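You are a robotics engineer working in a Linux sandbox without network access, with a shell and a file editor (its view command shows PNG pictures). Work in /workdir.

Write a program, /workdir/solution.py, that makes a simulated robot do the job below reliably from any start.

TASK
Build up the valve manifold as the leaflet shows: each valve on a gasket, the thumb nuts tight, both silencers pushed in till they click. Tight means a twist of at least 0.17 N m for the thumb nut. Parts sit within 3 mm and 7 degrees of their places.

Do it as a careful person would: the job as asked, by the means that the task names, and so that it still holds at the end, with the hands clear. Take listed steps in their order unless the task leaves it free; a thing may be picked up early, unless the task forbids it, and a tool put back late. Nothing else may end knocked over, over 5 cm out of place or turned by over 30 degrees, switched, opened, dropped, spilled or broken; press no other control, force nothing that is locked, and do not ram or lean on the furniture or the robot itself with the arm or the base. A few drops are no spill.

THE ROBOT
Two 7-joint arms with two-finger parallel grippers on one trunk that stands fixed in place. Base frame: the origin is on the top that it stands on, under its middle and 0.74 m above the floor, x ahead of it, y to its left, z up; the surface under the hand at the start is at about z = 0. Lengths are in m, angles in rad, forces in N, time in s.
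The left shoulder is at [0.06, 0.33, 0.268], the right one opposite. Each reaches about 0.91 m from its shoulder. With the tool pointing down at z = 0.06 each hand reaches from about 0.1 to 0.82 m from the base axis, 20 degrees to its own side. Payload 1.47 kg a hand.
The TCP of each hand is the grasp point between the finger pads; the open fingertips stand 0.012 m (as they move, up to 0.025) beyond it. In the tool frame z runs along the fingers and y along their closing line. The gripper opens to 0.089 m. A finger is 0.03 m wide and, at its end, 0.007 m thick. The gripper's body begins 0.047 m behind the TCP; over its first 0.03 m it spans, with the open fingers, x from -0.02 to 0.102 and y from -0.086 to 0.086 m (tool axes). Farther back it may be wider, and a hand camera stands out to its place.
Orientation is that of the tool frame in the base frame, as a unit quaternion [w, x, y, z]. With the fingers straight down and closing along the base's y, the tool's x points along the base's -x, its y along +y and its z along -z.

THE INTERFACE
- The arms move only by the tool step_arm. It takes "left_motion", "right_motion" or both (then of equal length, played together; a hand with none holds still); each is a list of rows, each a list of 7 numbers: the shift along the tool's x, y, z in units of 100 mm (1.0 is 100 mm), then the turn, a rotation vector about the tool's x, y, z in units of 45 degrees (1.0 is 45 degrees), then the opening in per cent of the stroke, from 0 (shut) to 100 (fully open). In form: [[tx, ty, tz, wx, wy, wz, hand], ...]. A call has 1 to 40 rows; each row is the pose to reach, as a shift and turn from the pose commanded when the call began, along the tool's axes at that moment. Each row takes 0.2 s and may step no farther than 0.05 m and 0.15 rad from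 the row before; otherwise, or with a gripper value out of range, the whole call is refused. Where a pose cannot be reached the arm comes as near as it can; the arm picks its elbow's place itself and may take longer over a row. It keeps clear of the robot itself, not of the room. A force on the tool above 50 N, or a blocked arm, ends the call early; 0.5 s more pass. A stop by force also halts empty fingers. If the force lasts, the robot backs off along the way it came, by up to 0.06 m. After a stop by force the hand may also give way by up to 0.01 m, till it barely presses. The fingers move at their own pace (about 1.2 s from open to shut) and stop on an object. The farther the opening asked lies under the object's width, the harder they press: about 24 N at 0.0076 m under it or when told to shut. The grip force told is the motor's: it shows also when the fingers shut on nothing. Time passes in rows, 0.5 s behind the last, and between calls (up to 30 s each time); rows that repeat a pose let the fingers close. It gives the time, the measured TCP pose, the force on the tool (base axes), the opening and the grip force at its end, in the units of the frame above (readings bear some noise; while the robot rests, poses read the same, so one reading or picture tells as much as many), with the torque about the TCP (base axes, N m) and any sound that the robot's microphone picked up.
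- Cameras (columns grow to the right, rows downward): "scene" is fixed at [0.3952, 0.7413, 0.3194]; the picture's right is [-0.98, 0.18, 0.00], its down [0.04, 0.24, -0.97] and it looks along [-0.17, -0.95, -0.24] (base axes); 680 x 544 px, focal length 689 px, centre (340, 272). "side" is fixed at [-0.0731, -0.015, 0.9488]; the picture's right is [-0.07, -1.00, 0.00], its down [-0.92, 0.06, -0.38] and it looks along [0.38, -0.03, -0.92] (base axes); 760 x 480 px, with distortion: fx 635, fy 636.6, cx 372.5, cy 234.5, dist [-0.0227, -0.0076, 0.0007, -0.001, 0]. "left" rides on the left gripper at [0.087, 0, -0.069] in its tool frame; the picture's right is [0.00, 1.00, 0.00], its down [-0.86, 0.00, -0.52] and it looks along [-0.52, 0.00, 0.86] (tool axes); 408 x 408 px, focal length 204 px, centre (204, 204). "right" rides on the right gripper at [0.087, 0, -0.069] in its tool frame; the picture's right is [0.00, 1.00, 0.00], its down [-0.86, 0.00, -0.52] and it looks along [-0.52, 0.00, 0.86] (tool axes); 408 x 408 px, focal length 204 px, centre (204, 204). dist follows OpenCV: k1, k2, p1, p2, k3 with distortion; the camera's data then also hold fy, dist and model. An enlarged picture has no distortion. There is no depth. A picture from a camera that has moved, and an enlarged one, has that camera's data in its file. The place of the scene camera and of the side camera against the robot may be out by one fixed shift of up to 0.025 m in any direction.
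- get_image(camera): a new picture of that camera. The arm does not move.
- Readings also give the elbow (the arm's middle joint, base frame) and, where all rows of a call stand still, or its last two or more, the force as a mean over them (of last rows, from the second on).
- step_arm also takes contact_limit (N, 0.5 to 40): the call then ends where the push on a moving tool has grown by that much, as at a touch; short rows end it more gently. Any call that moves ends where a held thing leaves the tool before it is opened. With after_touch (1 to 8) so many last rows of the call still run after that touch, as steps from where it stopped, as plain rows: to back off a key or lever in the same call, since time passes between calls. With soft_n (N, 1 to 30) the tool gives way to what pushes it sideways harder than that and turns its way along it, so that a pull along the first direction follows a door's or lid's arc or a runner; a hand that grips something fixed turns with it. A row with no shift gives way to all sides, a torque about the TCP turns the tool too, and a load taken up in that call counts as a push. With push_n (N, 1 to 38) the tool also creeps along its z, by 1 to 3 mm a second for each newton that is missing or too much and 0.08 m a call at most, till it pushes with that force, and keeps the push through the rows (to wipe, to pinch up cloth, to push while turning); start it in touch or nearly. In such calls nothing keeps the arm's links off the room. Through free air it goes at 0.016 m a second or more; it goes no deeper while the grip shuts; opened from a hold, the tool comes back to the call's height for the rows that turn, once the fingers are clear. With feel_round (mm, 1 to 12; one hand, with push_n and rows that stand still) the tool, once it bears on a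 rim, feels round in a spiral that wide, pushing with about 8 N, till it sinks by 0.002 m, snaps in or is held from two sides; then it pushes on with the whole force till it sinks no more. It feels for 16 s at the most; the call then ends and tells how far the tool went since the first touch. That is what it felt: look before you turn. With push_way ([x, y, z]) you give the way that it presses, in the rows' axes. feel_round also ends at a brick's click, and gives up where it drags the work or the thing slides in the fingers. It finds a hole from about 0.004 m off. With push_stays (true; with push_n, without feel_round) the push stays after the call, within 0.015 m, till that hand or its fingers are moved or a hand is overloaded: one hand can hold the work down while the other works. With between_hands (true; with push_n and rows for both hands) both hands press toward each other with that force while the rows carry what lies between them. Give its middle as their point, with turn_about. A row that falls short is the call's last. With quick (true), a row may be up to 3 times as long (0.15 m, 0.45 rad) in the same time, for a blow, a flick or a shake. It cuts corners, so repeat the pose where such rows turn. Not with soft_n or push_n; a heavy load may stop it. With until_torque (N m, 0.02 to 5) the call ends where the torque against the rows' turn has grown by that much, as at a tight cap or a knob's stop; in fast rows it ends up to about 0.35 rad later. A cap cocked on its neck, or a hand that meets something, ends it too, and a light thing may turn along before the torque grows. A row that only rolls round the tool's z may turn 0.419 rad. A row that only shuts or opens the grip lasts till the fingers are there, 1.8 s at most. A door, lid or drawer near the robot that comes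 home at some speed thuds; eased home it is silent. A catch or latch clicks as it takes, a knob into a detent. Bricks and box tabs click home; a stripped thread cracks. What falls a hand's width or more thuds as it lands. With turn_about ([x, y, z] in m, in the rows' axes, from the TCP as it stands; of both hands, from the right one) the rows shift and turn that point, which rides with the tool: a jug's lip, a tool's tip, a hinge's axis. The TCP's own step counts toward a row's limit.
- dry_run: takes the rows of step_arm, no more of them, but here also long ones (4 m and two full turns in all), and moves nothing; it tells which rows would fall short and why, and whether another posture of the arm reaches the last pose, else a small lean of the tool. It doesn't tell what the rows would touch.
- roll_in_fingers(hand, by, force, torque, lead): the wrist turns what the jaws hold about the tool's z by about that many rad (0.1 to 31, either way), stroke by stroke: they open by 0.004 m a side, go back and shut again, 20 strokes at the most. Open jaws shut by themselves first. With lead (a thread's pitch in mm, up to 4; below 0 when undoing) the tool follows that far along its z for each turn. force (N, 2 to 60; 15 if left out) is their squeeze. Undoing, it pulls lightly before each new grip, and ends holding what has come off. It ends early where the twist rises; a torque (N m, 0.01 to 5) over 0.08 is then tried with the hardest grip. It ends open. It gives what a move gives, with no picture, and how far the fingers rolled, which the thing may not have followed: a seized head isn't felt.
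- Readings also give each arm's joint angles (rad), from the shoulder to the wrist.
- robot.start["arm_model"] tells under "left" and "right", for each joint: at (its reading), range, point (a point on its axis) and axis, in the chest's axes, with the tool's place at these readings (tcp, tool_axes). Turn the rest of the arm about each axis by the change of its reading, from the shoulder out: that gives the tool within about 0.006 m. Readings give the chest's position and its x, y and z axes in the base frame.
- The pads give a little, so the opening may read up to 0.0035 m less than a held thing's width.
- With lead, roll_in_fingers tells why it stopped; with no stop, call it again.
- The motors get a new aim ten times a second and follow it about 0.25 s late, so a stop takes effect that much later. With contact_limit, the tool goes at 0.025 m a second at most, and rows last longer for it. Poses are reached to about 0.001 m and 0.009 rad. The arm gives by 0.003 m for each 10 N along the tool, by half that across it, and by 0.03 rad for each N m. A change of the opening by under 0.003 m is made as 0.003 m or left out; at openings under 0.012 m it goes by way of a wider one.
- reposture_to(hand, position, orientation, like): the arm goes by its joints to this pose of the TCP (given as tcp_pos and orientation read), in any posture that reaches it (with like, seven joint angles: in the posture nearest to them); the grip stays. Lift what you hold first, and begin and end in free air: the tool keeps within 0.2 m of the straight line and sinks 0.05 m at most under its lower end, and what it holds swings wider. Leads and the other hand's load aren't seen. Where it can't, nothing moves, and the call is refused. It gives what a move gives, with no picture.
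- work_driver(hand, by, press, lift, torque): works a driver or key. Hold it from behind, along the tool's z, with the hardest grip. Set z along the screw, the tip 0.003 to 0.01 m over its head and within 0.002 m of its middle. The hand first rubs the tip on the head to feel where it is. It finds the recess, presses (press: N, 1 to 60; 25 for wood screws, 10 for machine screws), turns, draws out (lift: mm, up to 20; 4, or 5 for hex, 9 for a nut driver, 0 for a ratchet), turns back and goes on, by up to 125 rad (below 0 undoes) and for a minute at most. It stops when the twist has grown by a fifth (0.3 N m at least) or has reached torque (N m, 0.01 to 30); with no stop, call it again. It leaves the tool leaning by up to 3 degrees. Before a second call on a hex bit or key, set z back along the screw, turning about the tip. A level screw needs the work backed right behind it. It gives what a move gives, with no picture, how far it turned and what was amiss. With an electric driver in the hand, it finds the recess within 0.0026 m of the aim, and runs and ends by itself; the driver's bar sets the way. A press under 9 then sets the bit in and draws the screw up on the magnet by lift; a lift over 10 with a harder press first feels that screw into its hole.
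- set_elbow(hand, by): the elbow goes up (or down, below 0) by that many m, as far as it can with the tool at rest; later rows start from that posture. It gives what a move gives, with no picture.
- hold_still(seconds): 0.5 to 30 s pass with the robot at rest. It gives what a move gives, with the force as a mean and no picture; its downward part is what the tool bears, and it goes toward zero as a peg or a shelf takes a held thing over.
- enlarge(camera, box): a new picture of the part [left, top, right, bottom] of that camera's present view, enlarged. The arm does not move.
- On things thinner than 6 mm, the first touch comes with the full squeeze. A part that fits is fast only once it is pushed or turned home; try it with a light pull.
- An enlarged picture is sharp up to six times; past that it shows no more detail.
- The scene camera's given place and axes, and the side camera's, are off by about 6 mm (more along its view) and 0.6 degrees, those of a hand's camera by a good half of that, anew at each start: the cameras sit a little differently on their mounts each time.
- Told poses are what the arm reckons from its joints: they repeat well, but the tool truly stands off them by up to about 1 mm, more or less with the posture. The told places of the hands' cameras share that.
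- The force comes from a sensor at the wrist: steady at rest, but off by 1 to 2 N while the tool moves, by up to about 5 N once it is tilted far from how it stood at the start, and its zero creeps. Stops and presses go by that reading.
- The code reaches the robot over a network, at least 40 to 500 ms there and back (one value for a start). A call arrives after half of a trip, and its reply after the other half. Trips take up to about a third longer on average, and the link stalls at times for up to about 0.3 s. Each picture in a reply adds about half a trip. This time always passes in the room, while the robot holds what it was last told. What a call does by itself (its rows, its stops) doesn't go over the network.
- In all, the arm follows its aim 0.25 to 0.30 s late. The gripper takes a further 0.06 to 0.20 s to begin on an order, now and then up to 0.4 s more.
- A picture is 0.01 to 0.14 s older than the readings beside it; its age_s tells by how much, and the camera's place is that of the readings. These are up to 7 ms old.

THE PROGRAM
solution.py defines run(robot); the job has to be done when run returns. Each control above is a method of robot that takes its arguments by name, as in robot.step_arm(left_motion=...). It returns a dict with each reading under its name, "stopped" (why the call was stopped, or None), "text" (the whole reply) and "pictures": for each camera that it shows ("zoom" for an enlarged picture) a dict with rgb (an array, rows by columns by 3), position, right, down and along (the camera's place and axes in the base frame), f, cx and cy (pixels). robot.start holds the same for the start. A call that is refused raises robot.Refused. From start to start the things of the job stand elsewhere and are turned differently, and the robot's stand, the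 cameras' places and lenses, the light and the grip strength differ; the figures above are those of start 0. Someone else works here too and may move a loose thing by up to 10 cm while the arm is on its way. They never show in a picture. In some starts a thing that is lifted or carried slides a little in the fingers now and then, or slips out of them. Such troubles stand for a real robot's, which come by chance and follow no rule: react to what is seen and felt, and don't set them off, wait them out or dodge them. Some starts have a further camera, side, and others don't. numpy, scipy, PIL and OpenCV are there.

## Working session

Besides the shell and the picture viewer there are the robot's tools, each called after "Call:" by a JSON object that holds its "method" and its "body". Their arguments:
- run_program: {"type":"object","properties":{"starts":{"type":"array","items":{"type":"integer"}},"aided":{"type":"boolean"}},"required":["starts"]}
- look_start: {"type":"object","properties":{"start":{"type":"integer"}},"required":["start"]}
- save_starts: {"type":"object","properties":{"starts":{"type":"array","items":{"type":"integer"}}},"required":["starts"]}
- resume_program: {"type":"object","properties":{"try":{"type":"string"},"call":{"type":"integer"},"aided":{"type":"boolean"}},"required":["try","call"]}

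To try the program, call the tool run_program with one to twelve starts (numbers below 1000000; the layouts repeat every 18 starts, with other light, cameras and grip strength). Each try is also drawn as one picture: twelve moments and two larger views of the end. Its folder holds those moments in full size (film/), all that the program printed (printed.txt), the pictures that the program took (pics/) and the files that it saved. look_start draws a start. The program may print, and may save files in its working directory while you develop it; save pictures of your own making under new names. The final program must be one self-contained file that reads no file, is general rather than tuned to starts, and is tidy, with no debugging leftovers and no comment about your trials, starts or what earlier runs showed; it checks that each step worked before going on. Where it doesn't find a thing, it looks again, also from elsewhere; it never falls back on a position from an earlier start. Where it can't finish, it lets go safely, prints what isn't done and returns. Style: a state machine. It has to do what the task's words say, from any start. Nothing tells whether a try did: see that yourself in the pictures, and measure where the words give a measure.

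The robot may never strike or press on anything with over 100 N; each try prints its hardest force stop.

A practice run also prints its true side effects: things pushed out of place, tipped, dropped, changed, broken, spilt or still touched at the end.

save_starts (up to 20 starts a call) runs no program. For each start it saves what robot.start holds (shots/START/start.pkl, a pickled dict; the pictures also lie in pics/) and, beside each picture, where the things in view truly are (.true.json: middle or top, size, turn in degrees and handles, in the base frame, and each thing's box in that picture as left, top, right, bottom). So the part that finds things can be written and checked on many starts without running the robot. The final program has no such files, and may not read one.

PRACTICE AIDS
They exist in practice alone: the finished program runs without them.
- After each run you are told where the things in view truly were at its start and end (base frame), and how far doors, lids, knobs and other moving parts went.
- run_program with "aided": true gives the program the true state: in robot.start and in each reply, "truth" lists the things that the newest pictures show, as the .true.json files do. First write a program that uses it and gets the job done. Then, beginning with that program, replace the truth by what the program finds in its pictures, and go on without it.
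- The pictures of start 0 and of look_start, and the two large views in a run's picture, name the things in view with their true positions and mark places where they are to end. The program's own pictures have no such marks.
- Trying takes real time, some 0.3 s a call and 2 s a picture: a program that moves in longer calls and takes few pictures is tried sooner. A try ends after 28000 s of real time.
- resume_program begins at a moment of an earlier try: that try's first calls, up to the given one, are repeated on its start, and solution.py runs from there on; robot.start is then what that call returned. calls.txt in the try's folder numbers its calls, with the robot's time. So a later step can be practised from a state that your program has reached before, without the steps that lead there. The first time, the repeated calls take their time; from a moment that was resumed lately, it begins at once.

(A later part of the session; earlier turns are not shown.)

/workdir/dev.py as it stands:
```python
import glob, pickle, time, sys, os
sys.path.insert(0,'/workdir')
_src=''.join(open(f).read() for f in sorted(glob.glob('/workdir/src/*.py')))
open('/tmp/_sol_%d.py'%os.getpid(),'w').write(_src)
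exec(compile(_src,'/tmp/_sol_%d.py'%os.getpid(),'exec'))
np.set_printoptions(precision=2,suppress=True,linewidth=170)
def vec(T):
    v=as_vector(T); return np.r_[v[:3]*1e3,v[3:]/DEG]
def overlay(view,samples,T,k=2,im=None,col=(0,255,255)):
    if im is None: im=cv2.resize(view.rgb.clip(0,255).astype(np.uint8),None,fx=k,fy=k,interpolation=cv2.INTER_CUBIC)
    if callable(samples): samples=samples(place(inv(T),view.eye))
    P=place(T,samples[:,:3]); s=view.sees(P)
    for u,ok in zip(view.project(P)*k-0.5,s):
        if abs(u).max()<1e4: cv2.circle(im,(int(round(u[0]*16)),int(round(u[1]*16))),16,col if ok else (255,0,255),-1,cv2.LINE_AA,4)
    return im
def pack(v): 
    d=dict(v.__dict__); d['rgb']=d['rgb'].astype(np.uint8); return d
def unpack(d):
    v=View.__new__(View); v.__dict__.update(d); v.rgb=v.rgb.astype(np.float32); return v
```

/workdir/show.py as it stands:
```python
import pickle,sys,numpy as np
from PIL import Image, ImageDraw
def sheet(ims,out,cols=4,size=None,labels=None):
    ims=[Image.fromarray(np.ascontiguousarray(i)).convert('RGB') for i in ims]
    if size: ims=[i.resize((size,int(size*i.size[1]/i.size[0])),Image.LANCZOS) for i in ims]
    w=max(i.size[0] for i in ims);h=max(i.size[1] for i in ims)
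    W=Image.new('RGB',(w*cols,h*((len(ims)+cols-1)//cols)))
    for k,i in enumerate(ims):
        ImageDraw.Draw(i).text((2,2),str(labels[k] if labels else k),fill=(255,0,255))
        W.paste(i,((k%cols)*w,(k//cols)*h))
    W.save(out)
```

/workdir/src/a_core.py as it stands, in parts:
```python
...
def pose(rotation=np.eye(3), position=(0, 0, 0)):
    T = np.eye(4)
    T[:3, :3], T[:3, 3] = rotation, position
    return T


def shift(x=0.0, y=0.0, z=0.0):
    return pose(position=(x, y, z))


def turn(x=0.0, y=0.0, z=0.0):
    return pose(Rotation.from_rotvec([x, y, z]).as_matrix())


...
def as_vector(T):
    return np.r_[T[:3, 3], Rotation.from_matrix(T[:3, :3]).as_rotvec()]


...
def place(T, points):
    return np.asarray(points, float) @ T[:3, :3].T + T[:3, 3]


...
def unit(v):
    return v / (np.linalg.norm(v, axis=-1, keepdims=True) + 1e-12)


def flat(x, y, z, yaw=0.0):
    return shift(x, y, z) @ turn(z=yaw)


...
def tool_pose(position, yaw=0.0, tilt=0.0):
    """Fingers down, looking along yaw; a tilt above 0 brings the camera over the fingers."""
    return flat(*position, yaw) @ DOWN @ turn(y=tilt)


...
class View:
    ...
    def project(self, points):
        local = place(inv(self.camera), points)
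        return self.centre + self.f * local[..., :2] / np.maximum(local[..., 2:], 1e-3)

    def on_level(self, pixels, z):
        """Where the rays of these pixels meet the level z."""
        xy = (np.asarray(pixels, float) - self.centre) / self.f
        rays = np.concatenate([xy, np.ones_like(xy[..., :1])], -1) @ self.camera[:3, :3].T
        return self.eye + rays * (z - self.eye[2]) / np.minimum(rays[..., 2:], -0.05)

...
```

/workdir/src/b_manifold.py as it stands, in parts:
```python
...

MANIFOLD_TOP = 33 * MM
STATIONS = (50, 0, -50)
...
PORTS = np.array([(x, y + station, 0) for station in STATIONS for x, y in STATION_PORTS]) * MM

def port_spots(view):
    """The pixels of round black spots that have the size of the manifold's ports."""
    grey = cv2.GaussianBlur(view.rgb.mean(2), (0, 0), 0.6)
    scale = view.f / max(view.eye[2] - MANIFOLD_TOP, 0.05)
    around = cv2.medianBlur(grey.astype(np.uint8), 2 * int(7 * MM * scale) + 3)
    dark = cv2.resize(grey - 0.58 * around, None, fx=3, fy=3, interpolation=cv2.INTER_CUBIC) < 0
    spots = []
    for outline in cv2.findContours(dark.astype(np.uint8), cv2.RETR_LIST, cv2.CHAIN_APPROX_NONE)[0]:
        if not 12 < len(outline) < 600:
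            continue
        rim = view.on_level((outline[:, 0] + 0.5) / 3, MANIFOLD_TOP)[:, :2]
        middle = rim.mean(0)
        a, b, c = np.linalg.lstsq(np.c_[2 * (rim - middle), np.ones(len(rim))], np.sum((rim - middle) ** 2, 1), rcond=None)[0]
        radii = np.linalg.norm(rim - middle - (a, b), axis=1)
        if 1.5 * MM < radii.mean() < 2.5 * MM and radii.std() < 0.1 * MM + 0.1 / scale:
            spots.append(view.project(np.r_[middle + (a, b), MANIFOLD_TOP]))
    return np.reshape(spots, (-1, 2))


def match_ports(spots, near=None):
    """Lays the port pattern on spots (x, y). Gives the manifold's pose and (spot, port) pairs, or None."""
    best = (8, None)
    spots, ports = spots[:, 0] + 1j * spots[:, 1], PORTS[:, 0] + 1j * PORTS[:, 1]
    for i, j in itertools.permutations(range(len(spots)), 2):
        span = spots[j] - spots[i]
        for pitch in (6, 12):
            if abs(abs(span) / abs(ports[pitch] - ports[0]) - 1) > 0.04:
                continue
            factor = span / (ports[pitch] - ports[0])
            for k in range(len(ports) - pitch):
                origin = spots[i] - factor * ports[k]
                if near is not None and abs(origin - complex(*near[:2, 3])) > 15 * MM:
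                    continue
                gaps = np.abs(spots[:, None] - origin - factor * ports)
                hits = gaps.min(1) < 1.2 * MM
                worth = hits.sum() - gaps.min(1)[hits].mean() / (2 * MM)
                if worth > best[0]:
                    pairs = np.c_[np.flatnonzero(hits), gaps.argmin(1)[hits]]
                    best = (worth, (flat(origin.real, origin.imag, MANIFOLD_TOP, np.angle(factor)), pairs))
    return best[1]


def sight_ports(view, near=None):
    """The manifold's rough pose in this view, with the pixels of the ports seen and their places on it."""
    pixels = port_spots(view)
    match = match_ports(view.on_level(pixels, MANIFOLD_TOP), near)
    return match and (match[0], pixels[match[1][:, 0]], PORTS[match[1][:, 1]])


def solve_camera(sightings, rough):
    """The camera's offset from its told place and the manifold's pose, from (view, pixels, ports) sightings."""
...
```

```bash
cd /workdir; for i in 23 24 25 26 27 28 29; do grep grip runs/016_start$i/o.txt | tr '\n' ' '; tail -1 runs/016_start$i/o.txt; done
```

```text
grip 21.4 grip 21.3 grip 22.0 34.5737624168396
grip 18.1 grip 18.1 grip 22.2 31.57865881919861
grip 23.1 grip 22.4 grip 20.9 31.690999507904053
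grip 22.6 grip 22.7 grip 19.8 grey_wide 54.5 [ 1.46 -0.66 -1.02  2.48 -0.3   1.44 -2.39] (408, 408, 3)
grip 19.7 grip 18.9 grip 15.8 33.09756398200989
grip 21.7 grip 21.1 grip 22.4 38.787877798080444
grip 22.5 grip 23.2 grip 22.0 39.425272703170776
```

```bash
cd /workdir && cat > kin.py <<'EOF'
from dev import *
_d=pickle.load(open('/workdir/shots/0/start.pkl','rb'))
AM=_d['arm_model']; CH=np.array([0,0,0.268])
def fk(side,q,pts=False):
    m=AM[side]; T=np.eye(4); out=[]
    for a,p,ax,qi in zip(m['at'],m['point'],m['axis'],q):
        out.append(place(T,p)+CH)
        T=T@shift(*p)@turn(*(unit(np.array(ax))*(qi-a)))@shift(*(-np.array(p)))
    T=shift(*CH)@T@pose(Rotation.from_matrix(np.array(m['tool_axes']).T).as_matrix(),m['tcp'])
    return (T,np.array(out)) if pts else T
def ik(side,T,q0,w=1e-4):
    lo,hi=np.array(AM[side]['range']).T
    f=lambda q: np.r_[as_vector(inv(T)@fk(side,q))*[1,1,1,.2,.2,.2],w*(q-q0)]
    r=least_squares(f,np.clip(q0,lo+1e-3,hi-1e-3),bounds=(lo,hi)); return r.x,np.linalg.norm(r.fun[:6])
EOF
python3 - <<'EOF'
from kin import *
print(vec(fk('left',_d['left_joint angles'])),vec(fk('left',[1.46,-0.66,-1.02,2.48,-0.3,1.44,-2.39])))
rng=np.random.default_rng(0)
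for p,yaw in(((0.204,0.271,0.104),0),((0.204,0.271,0.039),2),((0.201,0.313,0.039),5),((0.201,0.313,0.039),185),((0.268,0.376,0.039),0)):
    T=tool_pose(p,yaw*DEG); print(p,yaw)
    for q1 in(-1.2,-0.8,-0.4,0,0.4,0.8,1.2,1.6):
        q,e=ik('left',T,np.array([q1,-1,-q1*0.7,3,-q1*.6,1.1,-2.5+yaw*DEG]))
        print('  ',q,round(e*1e3,1),fk('left',q,True)[1][3])
EOF
```

```text
Traceback (most recent call last):
  File "<stdin>", line 2, in <module>
NameError: name '_d' is not defined. Did you mean: 'id'?
```

```bash
cd /workdir && python3 - <<'EOF'
from kin import *
print(vec(fk('left',[0.855, -0.288, -0.195, 2.11, -0.058, 1.314, -2.459])),vec(fk('left',[1.46,-0.66,-1.02,2.48,-0.3,1.44,-2.39])))
rng=np.random.default_rng(0)
for p,yaw in(((0.204,0.271,0.104),0),((0.204,0.271,0.039),2),((0.201,0.313,0.039),5),((0.201,0.313,0.039),185),((0.268,0.376,0.039),0)):
    T=tool_pose(p,yaw*DEG); print(p,yaw)
    for q1 in(-1.2,-0.4,0,0.4,0.8,1.2,1.6):
        q,e=ik('left',T,np.array([q1,-1,-q1*0.7,3,-q1*.6,1.1,-2.5+yaw*DEG]))
        print('  ',q,round(e*1e3,1),fk('left',q,True)[1][3])
EOF
```

```text
[379.92  96.5  304.92  -0.02 179.93   0.03] [ 291.53  220.17  179.87   -0.03 -155.25   -0.56]
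(0.204, 0.271, 0.104) 0
   [ 0.09 -1.24  0.44  3.16  0.43  1.25 -3.05] 9.6 [-0.2   0.33  0.41]
   [ 1.02 -1.59 -0.85  3.16 -0.85  1.57 -2.11] 0.0 [-0.06  0.6   0.3 ]
   [ 1.02 -1.59 -0.85  3.16 -0.85  1.57 -2.11] 0.0 [-0.06  0.6   0.3 ]
   [ 1.02 -1.59 -0.85  3.16 -0.85  1.57 -2.11] 0.0 [-0.06  0.6   0.3 ]
   [ 1.02 -1.59 -0.85  3.16 -0.85  1.57 -2.11] 0.0 [-0.06  0.6   0.3 ]
   [ 1.02 -1.59 -0.85  3.16 -0.85  1.57 -2.11] 0.0 [-0.06  0.6   0.3 ]
   [ 1.03 -1.59 -0.85  3.16 -0.85  1.58 -2.1 ] 0.0 [-0.06  0.6   0.3 ]
(0.204, 0.271, 0.039) 2
   [-0.01 -0.76  0.74  3.16  0.66  0.83 -3.05] 27.3 [-0.11  0.29  0.51]
   [-0.01 -0.76  0.74  3.16  0.66  0.83 -3.05] 27.3 [-0.11  0.29  0.51]
   [ 1.17 -2.02 -1.57  3.16 -1.53  2.05 -1.9 ] 10.5 [0.01 0.59 0.14]
   [ 1.17 -2.02 -1.57  3.16 -1.53  2.05 -1.9 ] 10.5 [0.01 0.59 0.14]
   [ 1.17 -2.02 -1.57  3.16 -1.53  2.05 -1.9 ] 10.5 [0.01 0.59 0.14]
   [ 1.17 -2.02 -1.57  3.16 -1.53  2.05 -1.9 ] 10.5 [0.01 0.59 0.14]
   [ 1.17 -2.02 -1.57  3.16 -1.53  2.05 -1.9 ] 10.5 [0.01 0.59 0.14]
(0.201, 0.313, 0.039) 5
   [ 0.91 -2.02 -1.55  3.16 -1.48  2.07 -2.1 ] 18.2 [-0.06  0.57  0.14]
   [ 0.91 -2.02 -1.55  3.16 -1.48  2.07 -2.1 ] 18.2 [-0.06  0.57  0.14]
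   [ 0.91 -2.02 -1.55  3.16 -1.48  2.07 -2.1 ] 18.2 [-0.06  0.57  0.14]
   [ 0.91 -2.02 -1.55  3.16 -1.48  2.07 -2.1 ] 18.2 [-0.06  0.57  0.14]
   [ 0.91 -2.02 -1.55  3.16 -1.48  2.07 -2.1 ] 18.2 [-0.06  0.57  0.14]
   [ 0.91 -2.02 -1.55  3.16 -1.48  2.07 -2.1 ] 18.2 [-0.06  0.57  0.14]
   [ 0.91 -2.02 -1.55  3.16 -1.48  2.07 -2.1 ] 18.2 [-0.06  0.57  0.14]
(0.201, 0.313, 0.039) 185
   [-0.67 -2.02  1.55  3.16  1.48  2.07 -0.63] 18.1 [-0.11  0.13  0.14]
   [-0.67 -2.02  1.55  3.16  1.48  2.07 -0.63] 18.1 [-0.11  0.13  0.14]
   [ 0.91 -2.02 -1.55  3.16 -1.48  2.07  1.04] 18.2 [-0.06  0.57  0.14]
   [ 0.91 -2.02 -1.55  3.16 -1.48  2.07  1.04] 18.2 [-0.06  0.57  0.14]
   [ 0.91 -2.02 -1.55  3.16 -1.48  2.07  1.04] 18.2 [-0.06  0.57  0.14]
   [ 0.91 -2.02 -1.55  3.16 -1.48  2.07  1.04] 18.2 [-0.06  0.57  0.14]
   [ 0.91 -2.02 -1.55  3.16 -1.48  2.07  1.04] 18.2 [-0.06  0.57  0.14]
(0.268, 0.376, 0.039) 0
   [ 0.1  -0.53 -0.51  3.13 -0.5   0.54 -3.05] 0.0 [-0.04  0.37  0.54]
   [ 0.1  -0.53 -0.51  3.13 -0.5   0.54 -3.05] 0.0 [-0.04  0.37  0.54]
   [ 0.1  -0.53 -0.51  3.13 -0.5   0.54 -3.05] 0.0 [-0.04  0.37  0.54]
   [ 0.18 -0.55 -0.63  3.12 -0.6   0.57 -2.99] 0.0 [-0.05  0.38  0.54]
   [ 0.46 -0.69 -1.    3.08 -0.95  0.73 -2.76] 0.0 [-0.07  0.44  0.51]
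   [ 0.65 -0.95 -1.25  3.05 -1.19  0.98 -2.6 ] 0.0 [-0.09  0.51  0.45]
   [ 0.7  -1.07 -1.32  3.04 -1.26  1.1  -2.56] 0.0 [-0.1   0.53  0.42]
```

View /workdir/runs/016_start26/film.png

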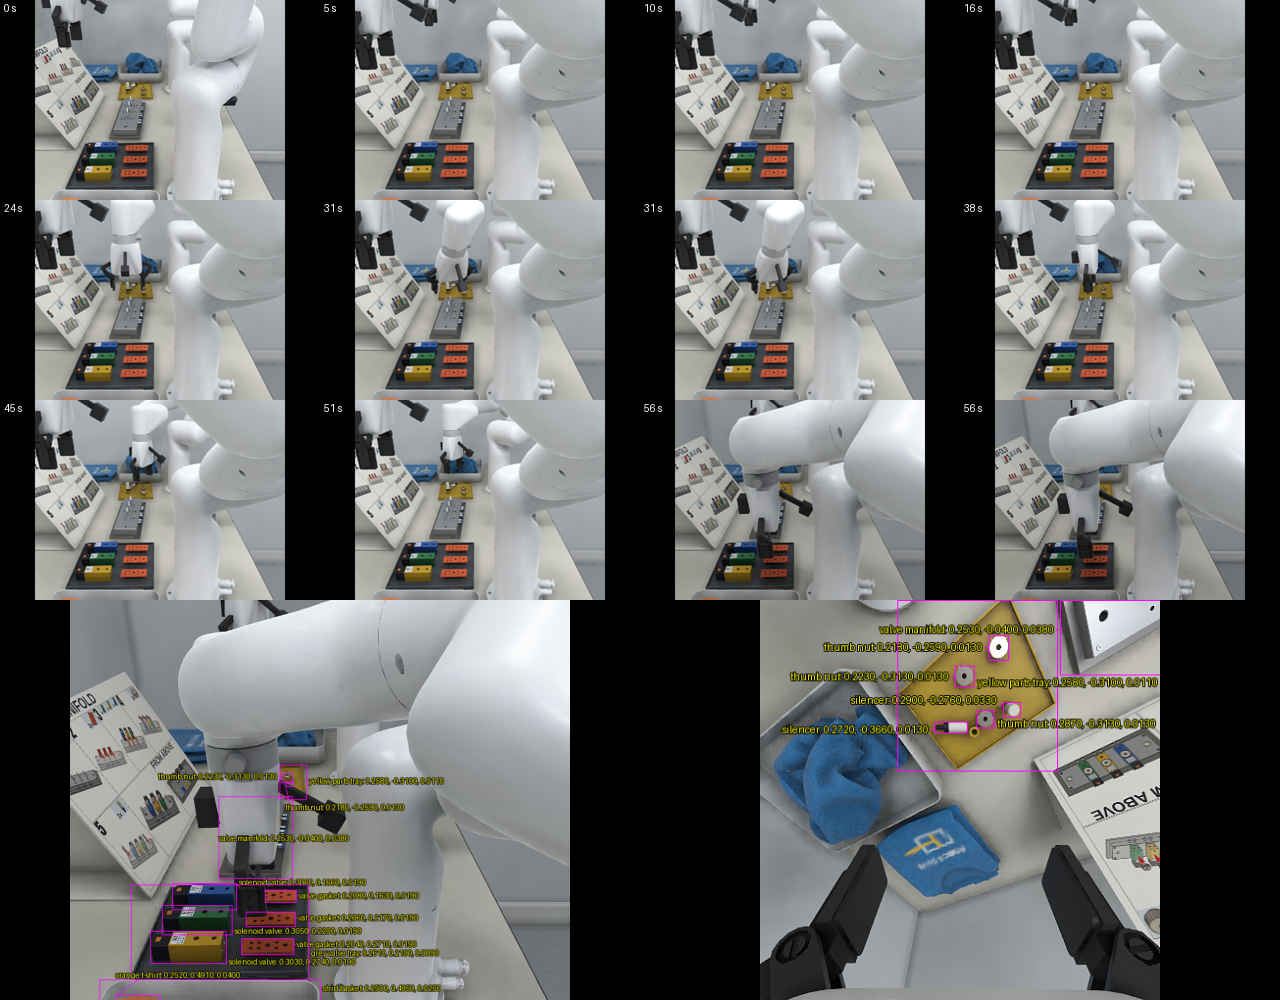

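```bash
cd /workdir && cat > ds.py <<'EOF'
from dev import *
from show import sheet
DS={}
for d in sorted(glob.glob('/workdir/runs/01[56]_start*')):
    s=int(d.split('start')[1]); L=pickle.load(open(d+'/log.pkl','rb'))
    for e in L: e['v']=unpack(e['view'])
    DS[s]=dict(log=L,truth=pickle.load(open(d+'/truth.pkl','rb')))
def views(s,tag): return [e['v'] for e in DS[s]['log'] if e['tag']==tag]
def tr(s,name): return [t for t in DS[s]['truth'] if name in t['name']]
EOF
python3 - <<'EOF'
from ds import *
ims=[];lab=[]
for s in DS:
    m=tr(s,'manifold')[0]['centre']; M=flat(m[0],m[1],0.033)
    f=sight_ports(views(s,'find')[0])
    S=[]
    for v in views(s,'cal'):
        r=sight_ports(v,M); 
        if r: S.append((v,*r[1:]))
    print(s,f and len(f[1]),[len(x[1]) for x in S],end=' ')
    if S:
        c,M2,rms=solve_camera(S,M); print(vec(c),vec(inv(M)@M2),round(rms*1e3,2))
        if s in(24,27): ims+= [v.rgb.astype(np.uint8) for v in views(s,'cal')]+[views(s,'find')[0].rgb.astype(np.uint8)]
    else: print()
sheet(ims,'v/cal.png',4,340)
EOF
```

```text
19 17 [] 
20 None [] 
21 18 [] 
22 None [] 
23 17 [16, 18, 14, 16, 11, 15, 15] [-2.57 -3.42  0.99 -0.38  0.18  0.16] [-0.03 -0.02  1.53 -0.04 -0.01  0.14] 0.07
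24 17 [16, 18, 15, 16, 11, 15, 15] [ 0.65 -1.77  0.76 -0.06  0.1  -0.05] [ 0.8   0.83  0.76  0.1  -0.   -0.  ] 0.08
25 15 [] 
26 None [15, 18, 13, 15] [-1.47 -2.19  4.24  0.19 -0.53  0.06] [-0.3  -0.    1.21 -0.02  0.01  0.  ] 0.05
27 None [16, 17, 14, 15, 11, 15, 14] [-2.53  1.05  2.82  0.09 -0.25 -0.43] [ 0.57  0.9  -0.01  0.01 -0.02  0.13] 0.09
28 15 [17, 18, 14, 16, 12, 15, 15] [-1.42 -0.29  0.86  0.08  0.07  0.24] [-0.18  0.03  1.16 -0.05  0.01  0.17] 0.13
29 17 [17, 17, 13, 15, 11, 14, 13] [-1.49  0.53  4.83  0.2  -0.04  0.1 ] [ 0.04 -0.25  0.75  0.   -0.04  0.04] 0.07
```

View /workdir/v/cal.png

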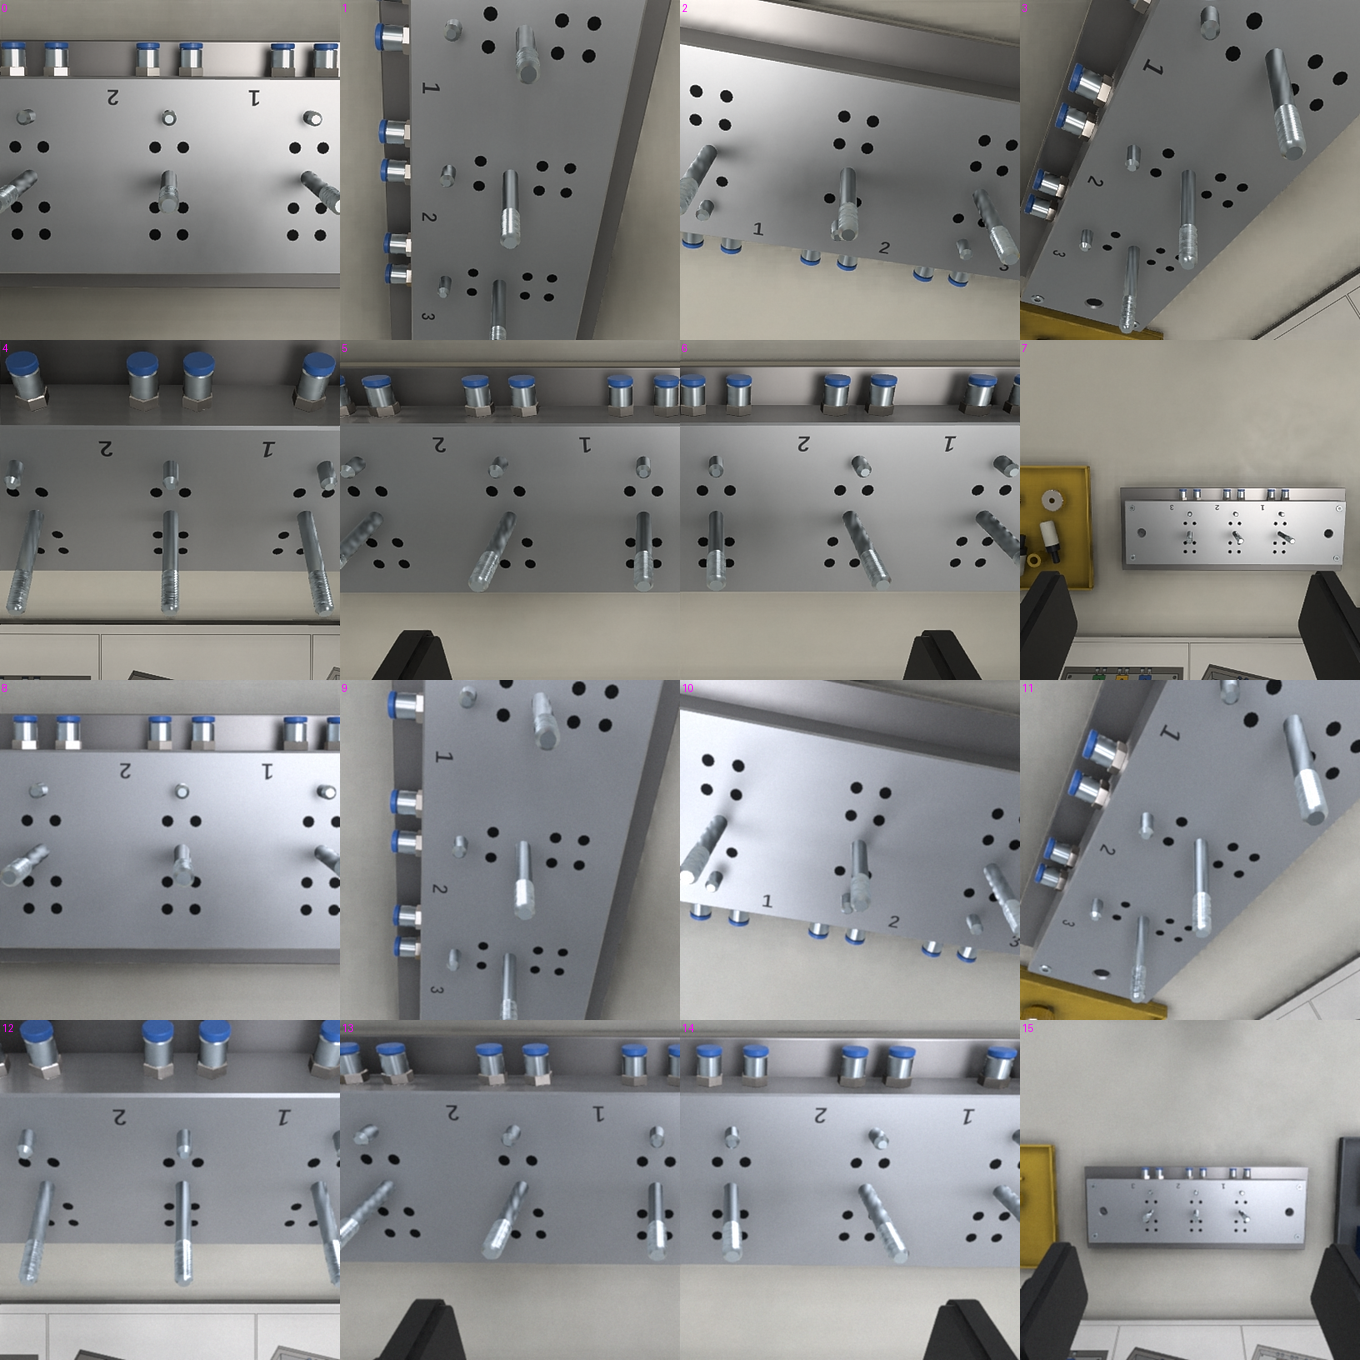

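```bash
cd /workdir && python3 - <<'EOF'
s=open('src/b_manifold.py').read().replace('MANIFOLD_TOP = 33 * MM','MANIFOLD_TOP = 33.5 * MM')
old=s[s.index("def port_spots"):s.index("def sight_ports")]
new='''def port_spots(view):
    """The pixels of round black spots on bare metal that have the size of the manifold's ports."""
    scale = view.f / max(view.eye[2] - MANIFOLD_TOP, 0.05)
    around = cv2.medianBlur(view.rgb.astype(np.uint8), 2 * int(7 * MM * scale) + 3).astype(np.float32) + 1
    shade = cv2.GaussianBlur(view.rgb.mean(2), (0, 0), 0.6) / around.mean(2)
    window = np.ones((2 * int(3 * MM * scale) + 1,) * 2, np.uint8)
    deepest = cv2.erode(shade, window)
    darkness = np.where((deepest < 0.7) & (around.min(2) > 0.7 * around.max(2)), 0.5 * (1 + deepest) - shade, -0.2)
    dark = cv2.resize(darkness, None, fx=3, fy=3, interpolation=cv2.INTER_CUBIC) > 0
    spots = []
    for outline in cv2.findContours(dark.astype(np.uint8), cv2.RETR_LIST, cv2.CHAIN_APPROX_NONE)[0]:
        if not 12 < len(outline) < 600:
            continue
        rim = view.on_level((outline[:, 0] + 0.5) / 3, MANIFOLD_TOP)[:, :2]
        middle = rim.mean(0)
        a, b, c = np.linalg.lstsq(np.c_[2 * (rim - middle), np.ones(len(rim))], np.sum((rim - middle) ** 2, 1), rcond=None)[0]
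        radii = np.linalg.norm(rim - middle - (a, b), axis=1)
        if 1.5 * MM < radii.mean() < 2.5 * MM + 0.5 / scale and radii.std() < 0.1 * MM + 0.15 / scale:
            spots.append(view.project(np.r_[middle + (a, b), MANIFOLD_TOP]))
    return np.reshape(spots, (-1, 2))


def match_ports(spots, near=None):
    """Lays the port pattern on spots (x, y). Gives the manifold's pose and (spot, port) pairs, or None."""
    best = (12 if near is None else 7, None)  # unless its place is known, all three stations have to show
    spots, ports = spots[:, 0] + 1j * spots[:, 1], PORTS[:, 0] + 1j * PORTS[:, 1]
    for i, j in itertools.permutations(range(len(spots)), 2):
        for pitch in (6, 12):
            factor = (spots[j] - spots[i]) / (ports[pitch] - ports[0])
            if abs(abs(factor) - 1) > 0.12:
                continue
            for k in range(len(ports) - pitch):
                origin = spots[i] - factor * ports[k]
                if near is not None and abs(origin - complex(*near[:2, 3])) > 20 * MM:
                    continue
                gaps = np.abs(spots[:, None] - origin - factor * ports)
                hits = gaps.min(1) < 1.5 * MM
                worth = hits.sum() - gaps.min(1)[hits].mean() / (2 * MM)
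                if worth > best[0]:
                    pairs = np.c_[np.flatnonzero(hits), gaps.argmin(1)[hits]]
                    best = (worth, (flat(origin.real, origin.imag, MANIFOLD_TOP, np.angle(factor)), pairs))
    return best[1]


'''
s=s.replace(old,new); open('src/b_manifold.py','w').write(s)
EOF
python3 - <<'EOF'
from ds import *
for s in DS:
    m=tr(s,'manifold')[0]['centre']; M=flat(m[0],m[1],0.033)
    t=time.time(); f=sight_ports(views(s,'find')[0]); t=time.time()-t
    S=[]
    for v in views(s,'cal'):
        r=sight_ports(v,M); 
        if r: S.append((v,*r[1:]))
    print(s,f and (len(f[1]),vec(inv(M)@f[0])[[0,1,5]]),round(t,2),[len(x[1]) for x in S],end=' ')
    if S:
        c,M2,rms=solve_camera(S,M); print(vec(c),vec(inv(M)@M2),round(rms*1e3,2)); DS[s]['corr']=c
    else: print()
pickle.dump({s:DS[s].get('corr') for s in DS},open('corr.pkl','wb'))
EOF
```

```text
19 (17, array([ 0.17,  0.76, -0.04])) 0.06 [] 
20 (16, array([1.87, 9.24, 0.07])) 0.04 [] 
21 (18, array([-1.79,  2.52, -0.3 ])) 0.05 [] 
22 (15, array([ 1.11,  1.01, -0.27])) 0.04 [] 
23 (17, array([1.4 , 1.68, 0.27])) 0.04 [16, 18, 14, 16, 11, 15, 15] [-2.58 -3.42  0.99 -0.38  0.18  0.16] [-0.03 -0.02  1.54 -0.04 -0.01  0.14] 0.07
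24 (17, array([ 2.24, -0.05, -0.07])) 0.04 [16, 18, 15, 16, 11, 15, 15] [ 0.65 -1.79  0.76 -0.06  0.1  -0.05] [ 0.8   0.83  0.75  0.1  -0.01 -0.  ] 0.08
25 (16, array([ 4.09, -2.95, -0.19])) 0.04 [14, 17, 12, 15, 11, 14, 14] [ 3.07 -2.06 10.12  0.03 -0.02 -0.31] [ 0.21  0.59  1.8   0.01 -0.05  0.22] 0.1
26 None 0.04 [16, 18, 13, 15, 11, 15, 13] [-1.64 -2.55  4.46  0.11 -0.49  0.1 ] [-0.33  0.02  0.99 -0.    0.02 -0.01] 0.07
27 None 0.03 [16, 17, 14, 16, 12, 15, 14] [-2.55  1.08  2.81  0.1  -0.25 -0.43] [ 0.57  0.9  -0.    0.02 -0.02  0.13] 0.09
28 (16, array([-0.12,  1.82,  0.35])) 0.04 [17, 18, 14, 16, 12, 15, 15] [-1.42 -0.3   0.87  0.08  0.07  0.24] [-0.18  0.03  1.16 -0.05  0.01  0.17] 0.13
29 (17, array([ 1.75, -0.24,  0.15])) 0.04 [17, 17, 13, 15, 11, 14, 13] [-1.49  0.53  4.83  0.2  -0.04  0.1 ] [ 0.04 -0.25  0.75  0.   -0.04  0.05] 0.07
```

```bash
cd /workdir && python3 - <<'EOF'
from ds import *
ims=[];lab=[]
for s in (20,22,26,27,29):
    V=views(s,'close')[:5]
    ims+=[views(s,'yellow')[0].rgb.astype(np.uint8)]+[v.rgb.astype(np.uint8) for v in V]; lab+=[s]*6
sheet(ims,'v/close.png',6,270,lab)
EOF
```

```text
(no output)
```

View /workdir/v/close.png

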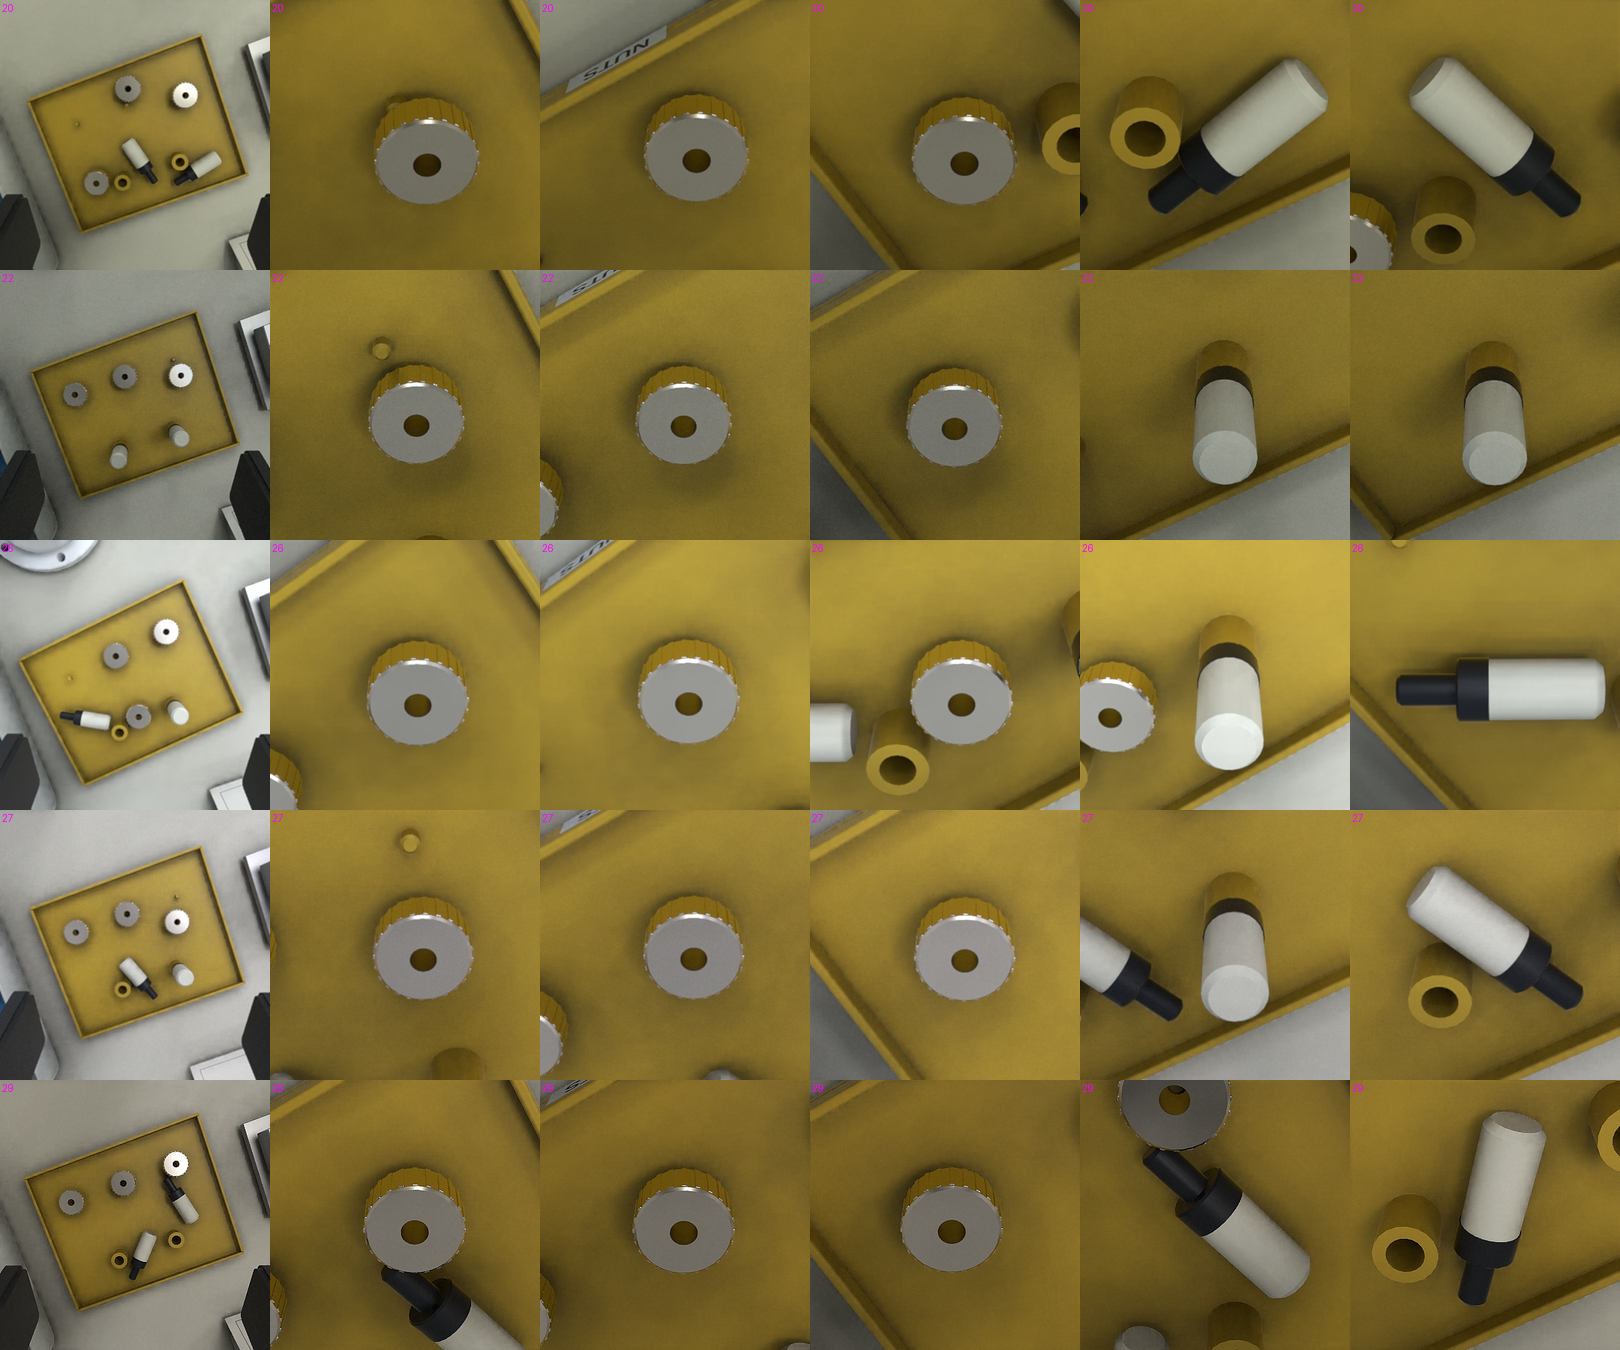

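```bash
cd /workdir && cat >> ds.py <<'EOF'
CORR=pickle.load(open('/workdir/corr.pkl','rb'))
for s in DS:
    if CORR.get(s) is not None:
        for e in DS[s]['log']:
            if e['hand']=='right': e['v'].camera=e['v'].told@CORR[s]
def planimg(v,T,z,half,res=0.2):
    g=np.arange(-half,half,res)+res/2; X,Y=np.meshgrid(g,g)
    P=place(T,np.stack([X,Y,np.full_like(X,z)],-1)*1e-3)
    return v.at(v.project(P)).clip(0,255).astype(np.uint8)
def gridlines(im,half,res,step):
    im=im.copy()
    for k in np.arange(-half//step*step,half,step):
        p=int((k+half)/res); 
        if 0<=p<im.shape[0]: im[p,::3]=(0,255,255) if k else (255,0,0); im[::3,p]=(0,255,255) if k else (255,0,0)
    return im
EOF
python3 - <<'EOF'
from ds import *
ims=[]
s=24; t=tr(s,'yellow')[0]; T=flat(*t['centre'][:2],0,(t['yaw']+90)*DEG); print(t)
for z in(13,22): ims.append(gridlines(planimg(views(s,'yellow')[0],T,z,100,0.25),100,.25,10))
s=28; t=tr(s,'yellow')[0]; T=flat(*t['centre'][:2],0,(t['yaw']+90)*DEG)
for z in(13,22): ims.append(gridlines(planimg(views(s,'yellow')[0],T,z,100,0.25),100,.25,10))
sheet(ims,'v/tray.png',2)
print(tr(s,'silencer'))
EOF
```

```text
{'name': 'yellow parts tray', 'centre': [0.303, -0.252, 0.011], 'size': [0.185, 0.15, 0.022], 'yaw': -90.0, 'tilt': 0, 'foot_top_z': [0.0, 0.022]}
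[{'name': 'silencer', 'centre': [0.343, -0.146, 0.013], 'size': [0.016, 0.016, 0.051], 'yaw': -56.0, 'tilt': 90, 'foot_top_z': [0.005, 0.021]}, {'name': 'silencer', 'centre': [0.349, -0.253, 0.013], 'size': [0.016, 0.016, 0.051], 'yaw': 41.0, 'tilt': 90, 'foot_top_z': [0.005, 0.021]}]
```

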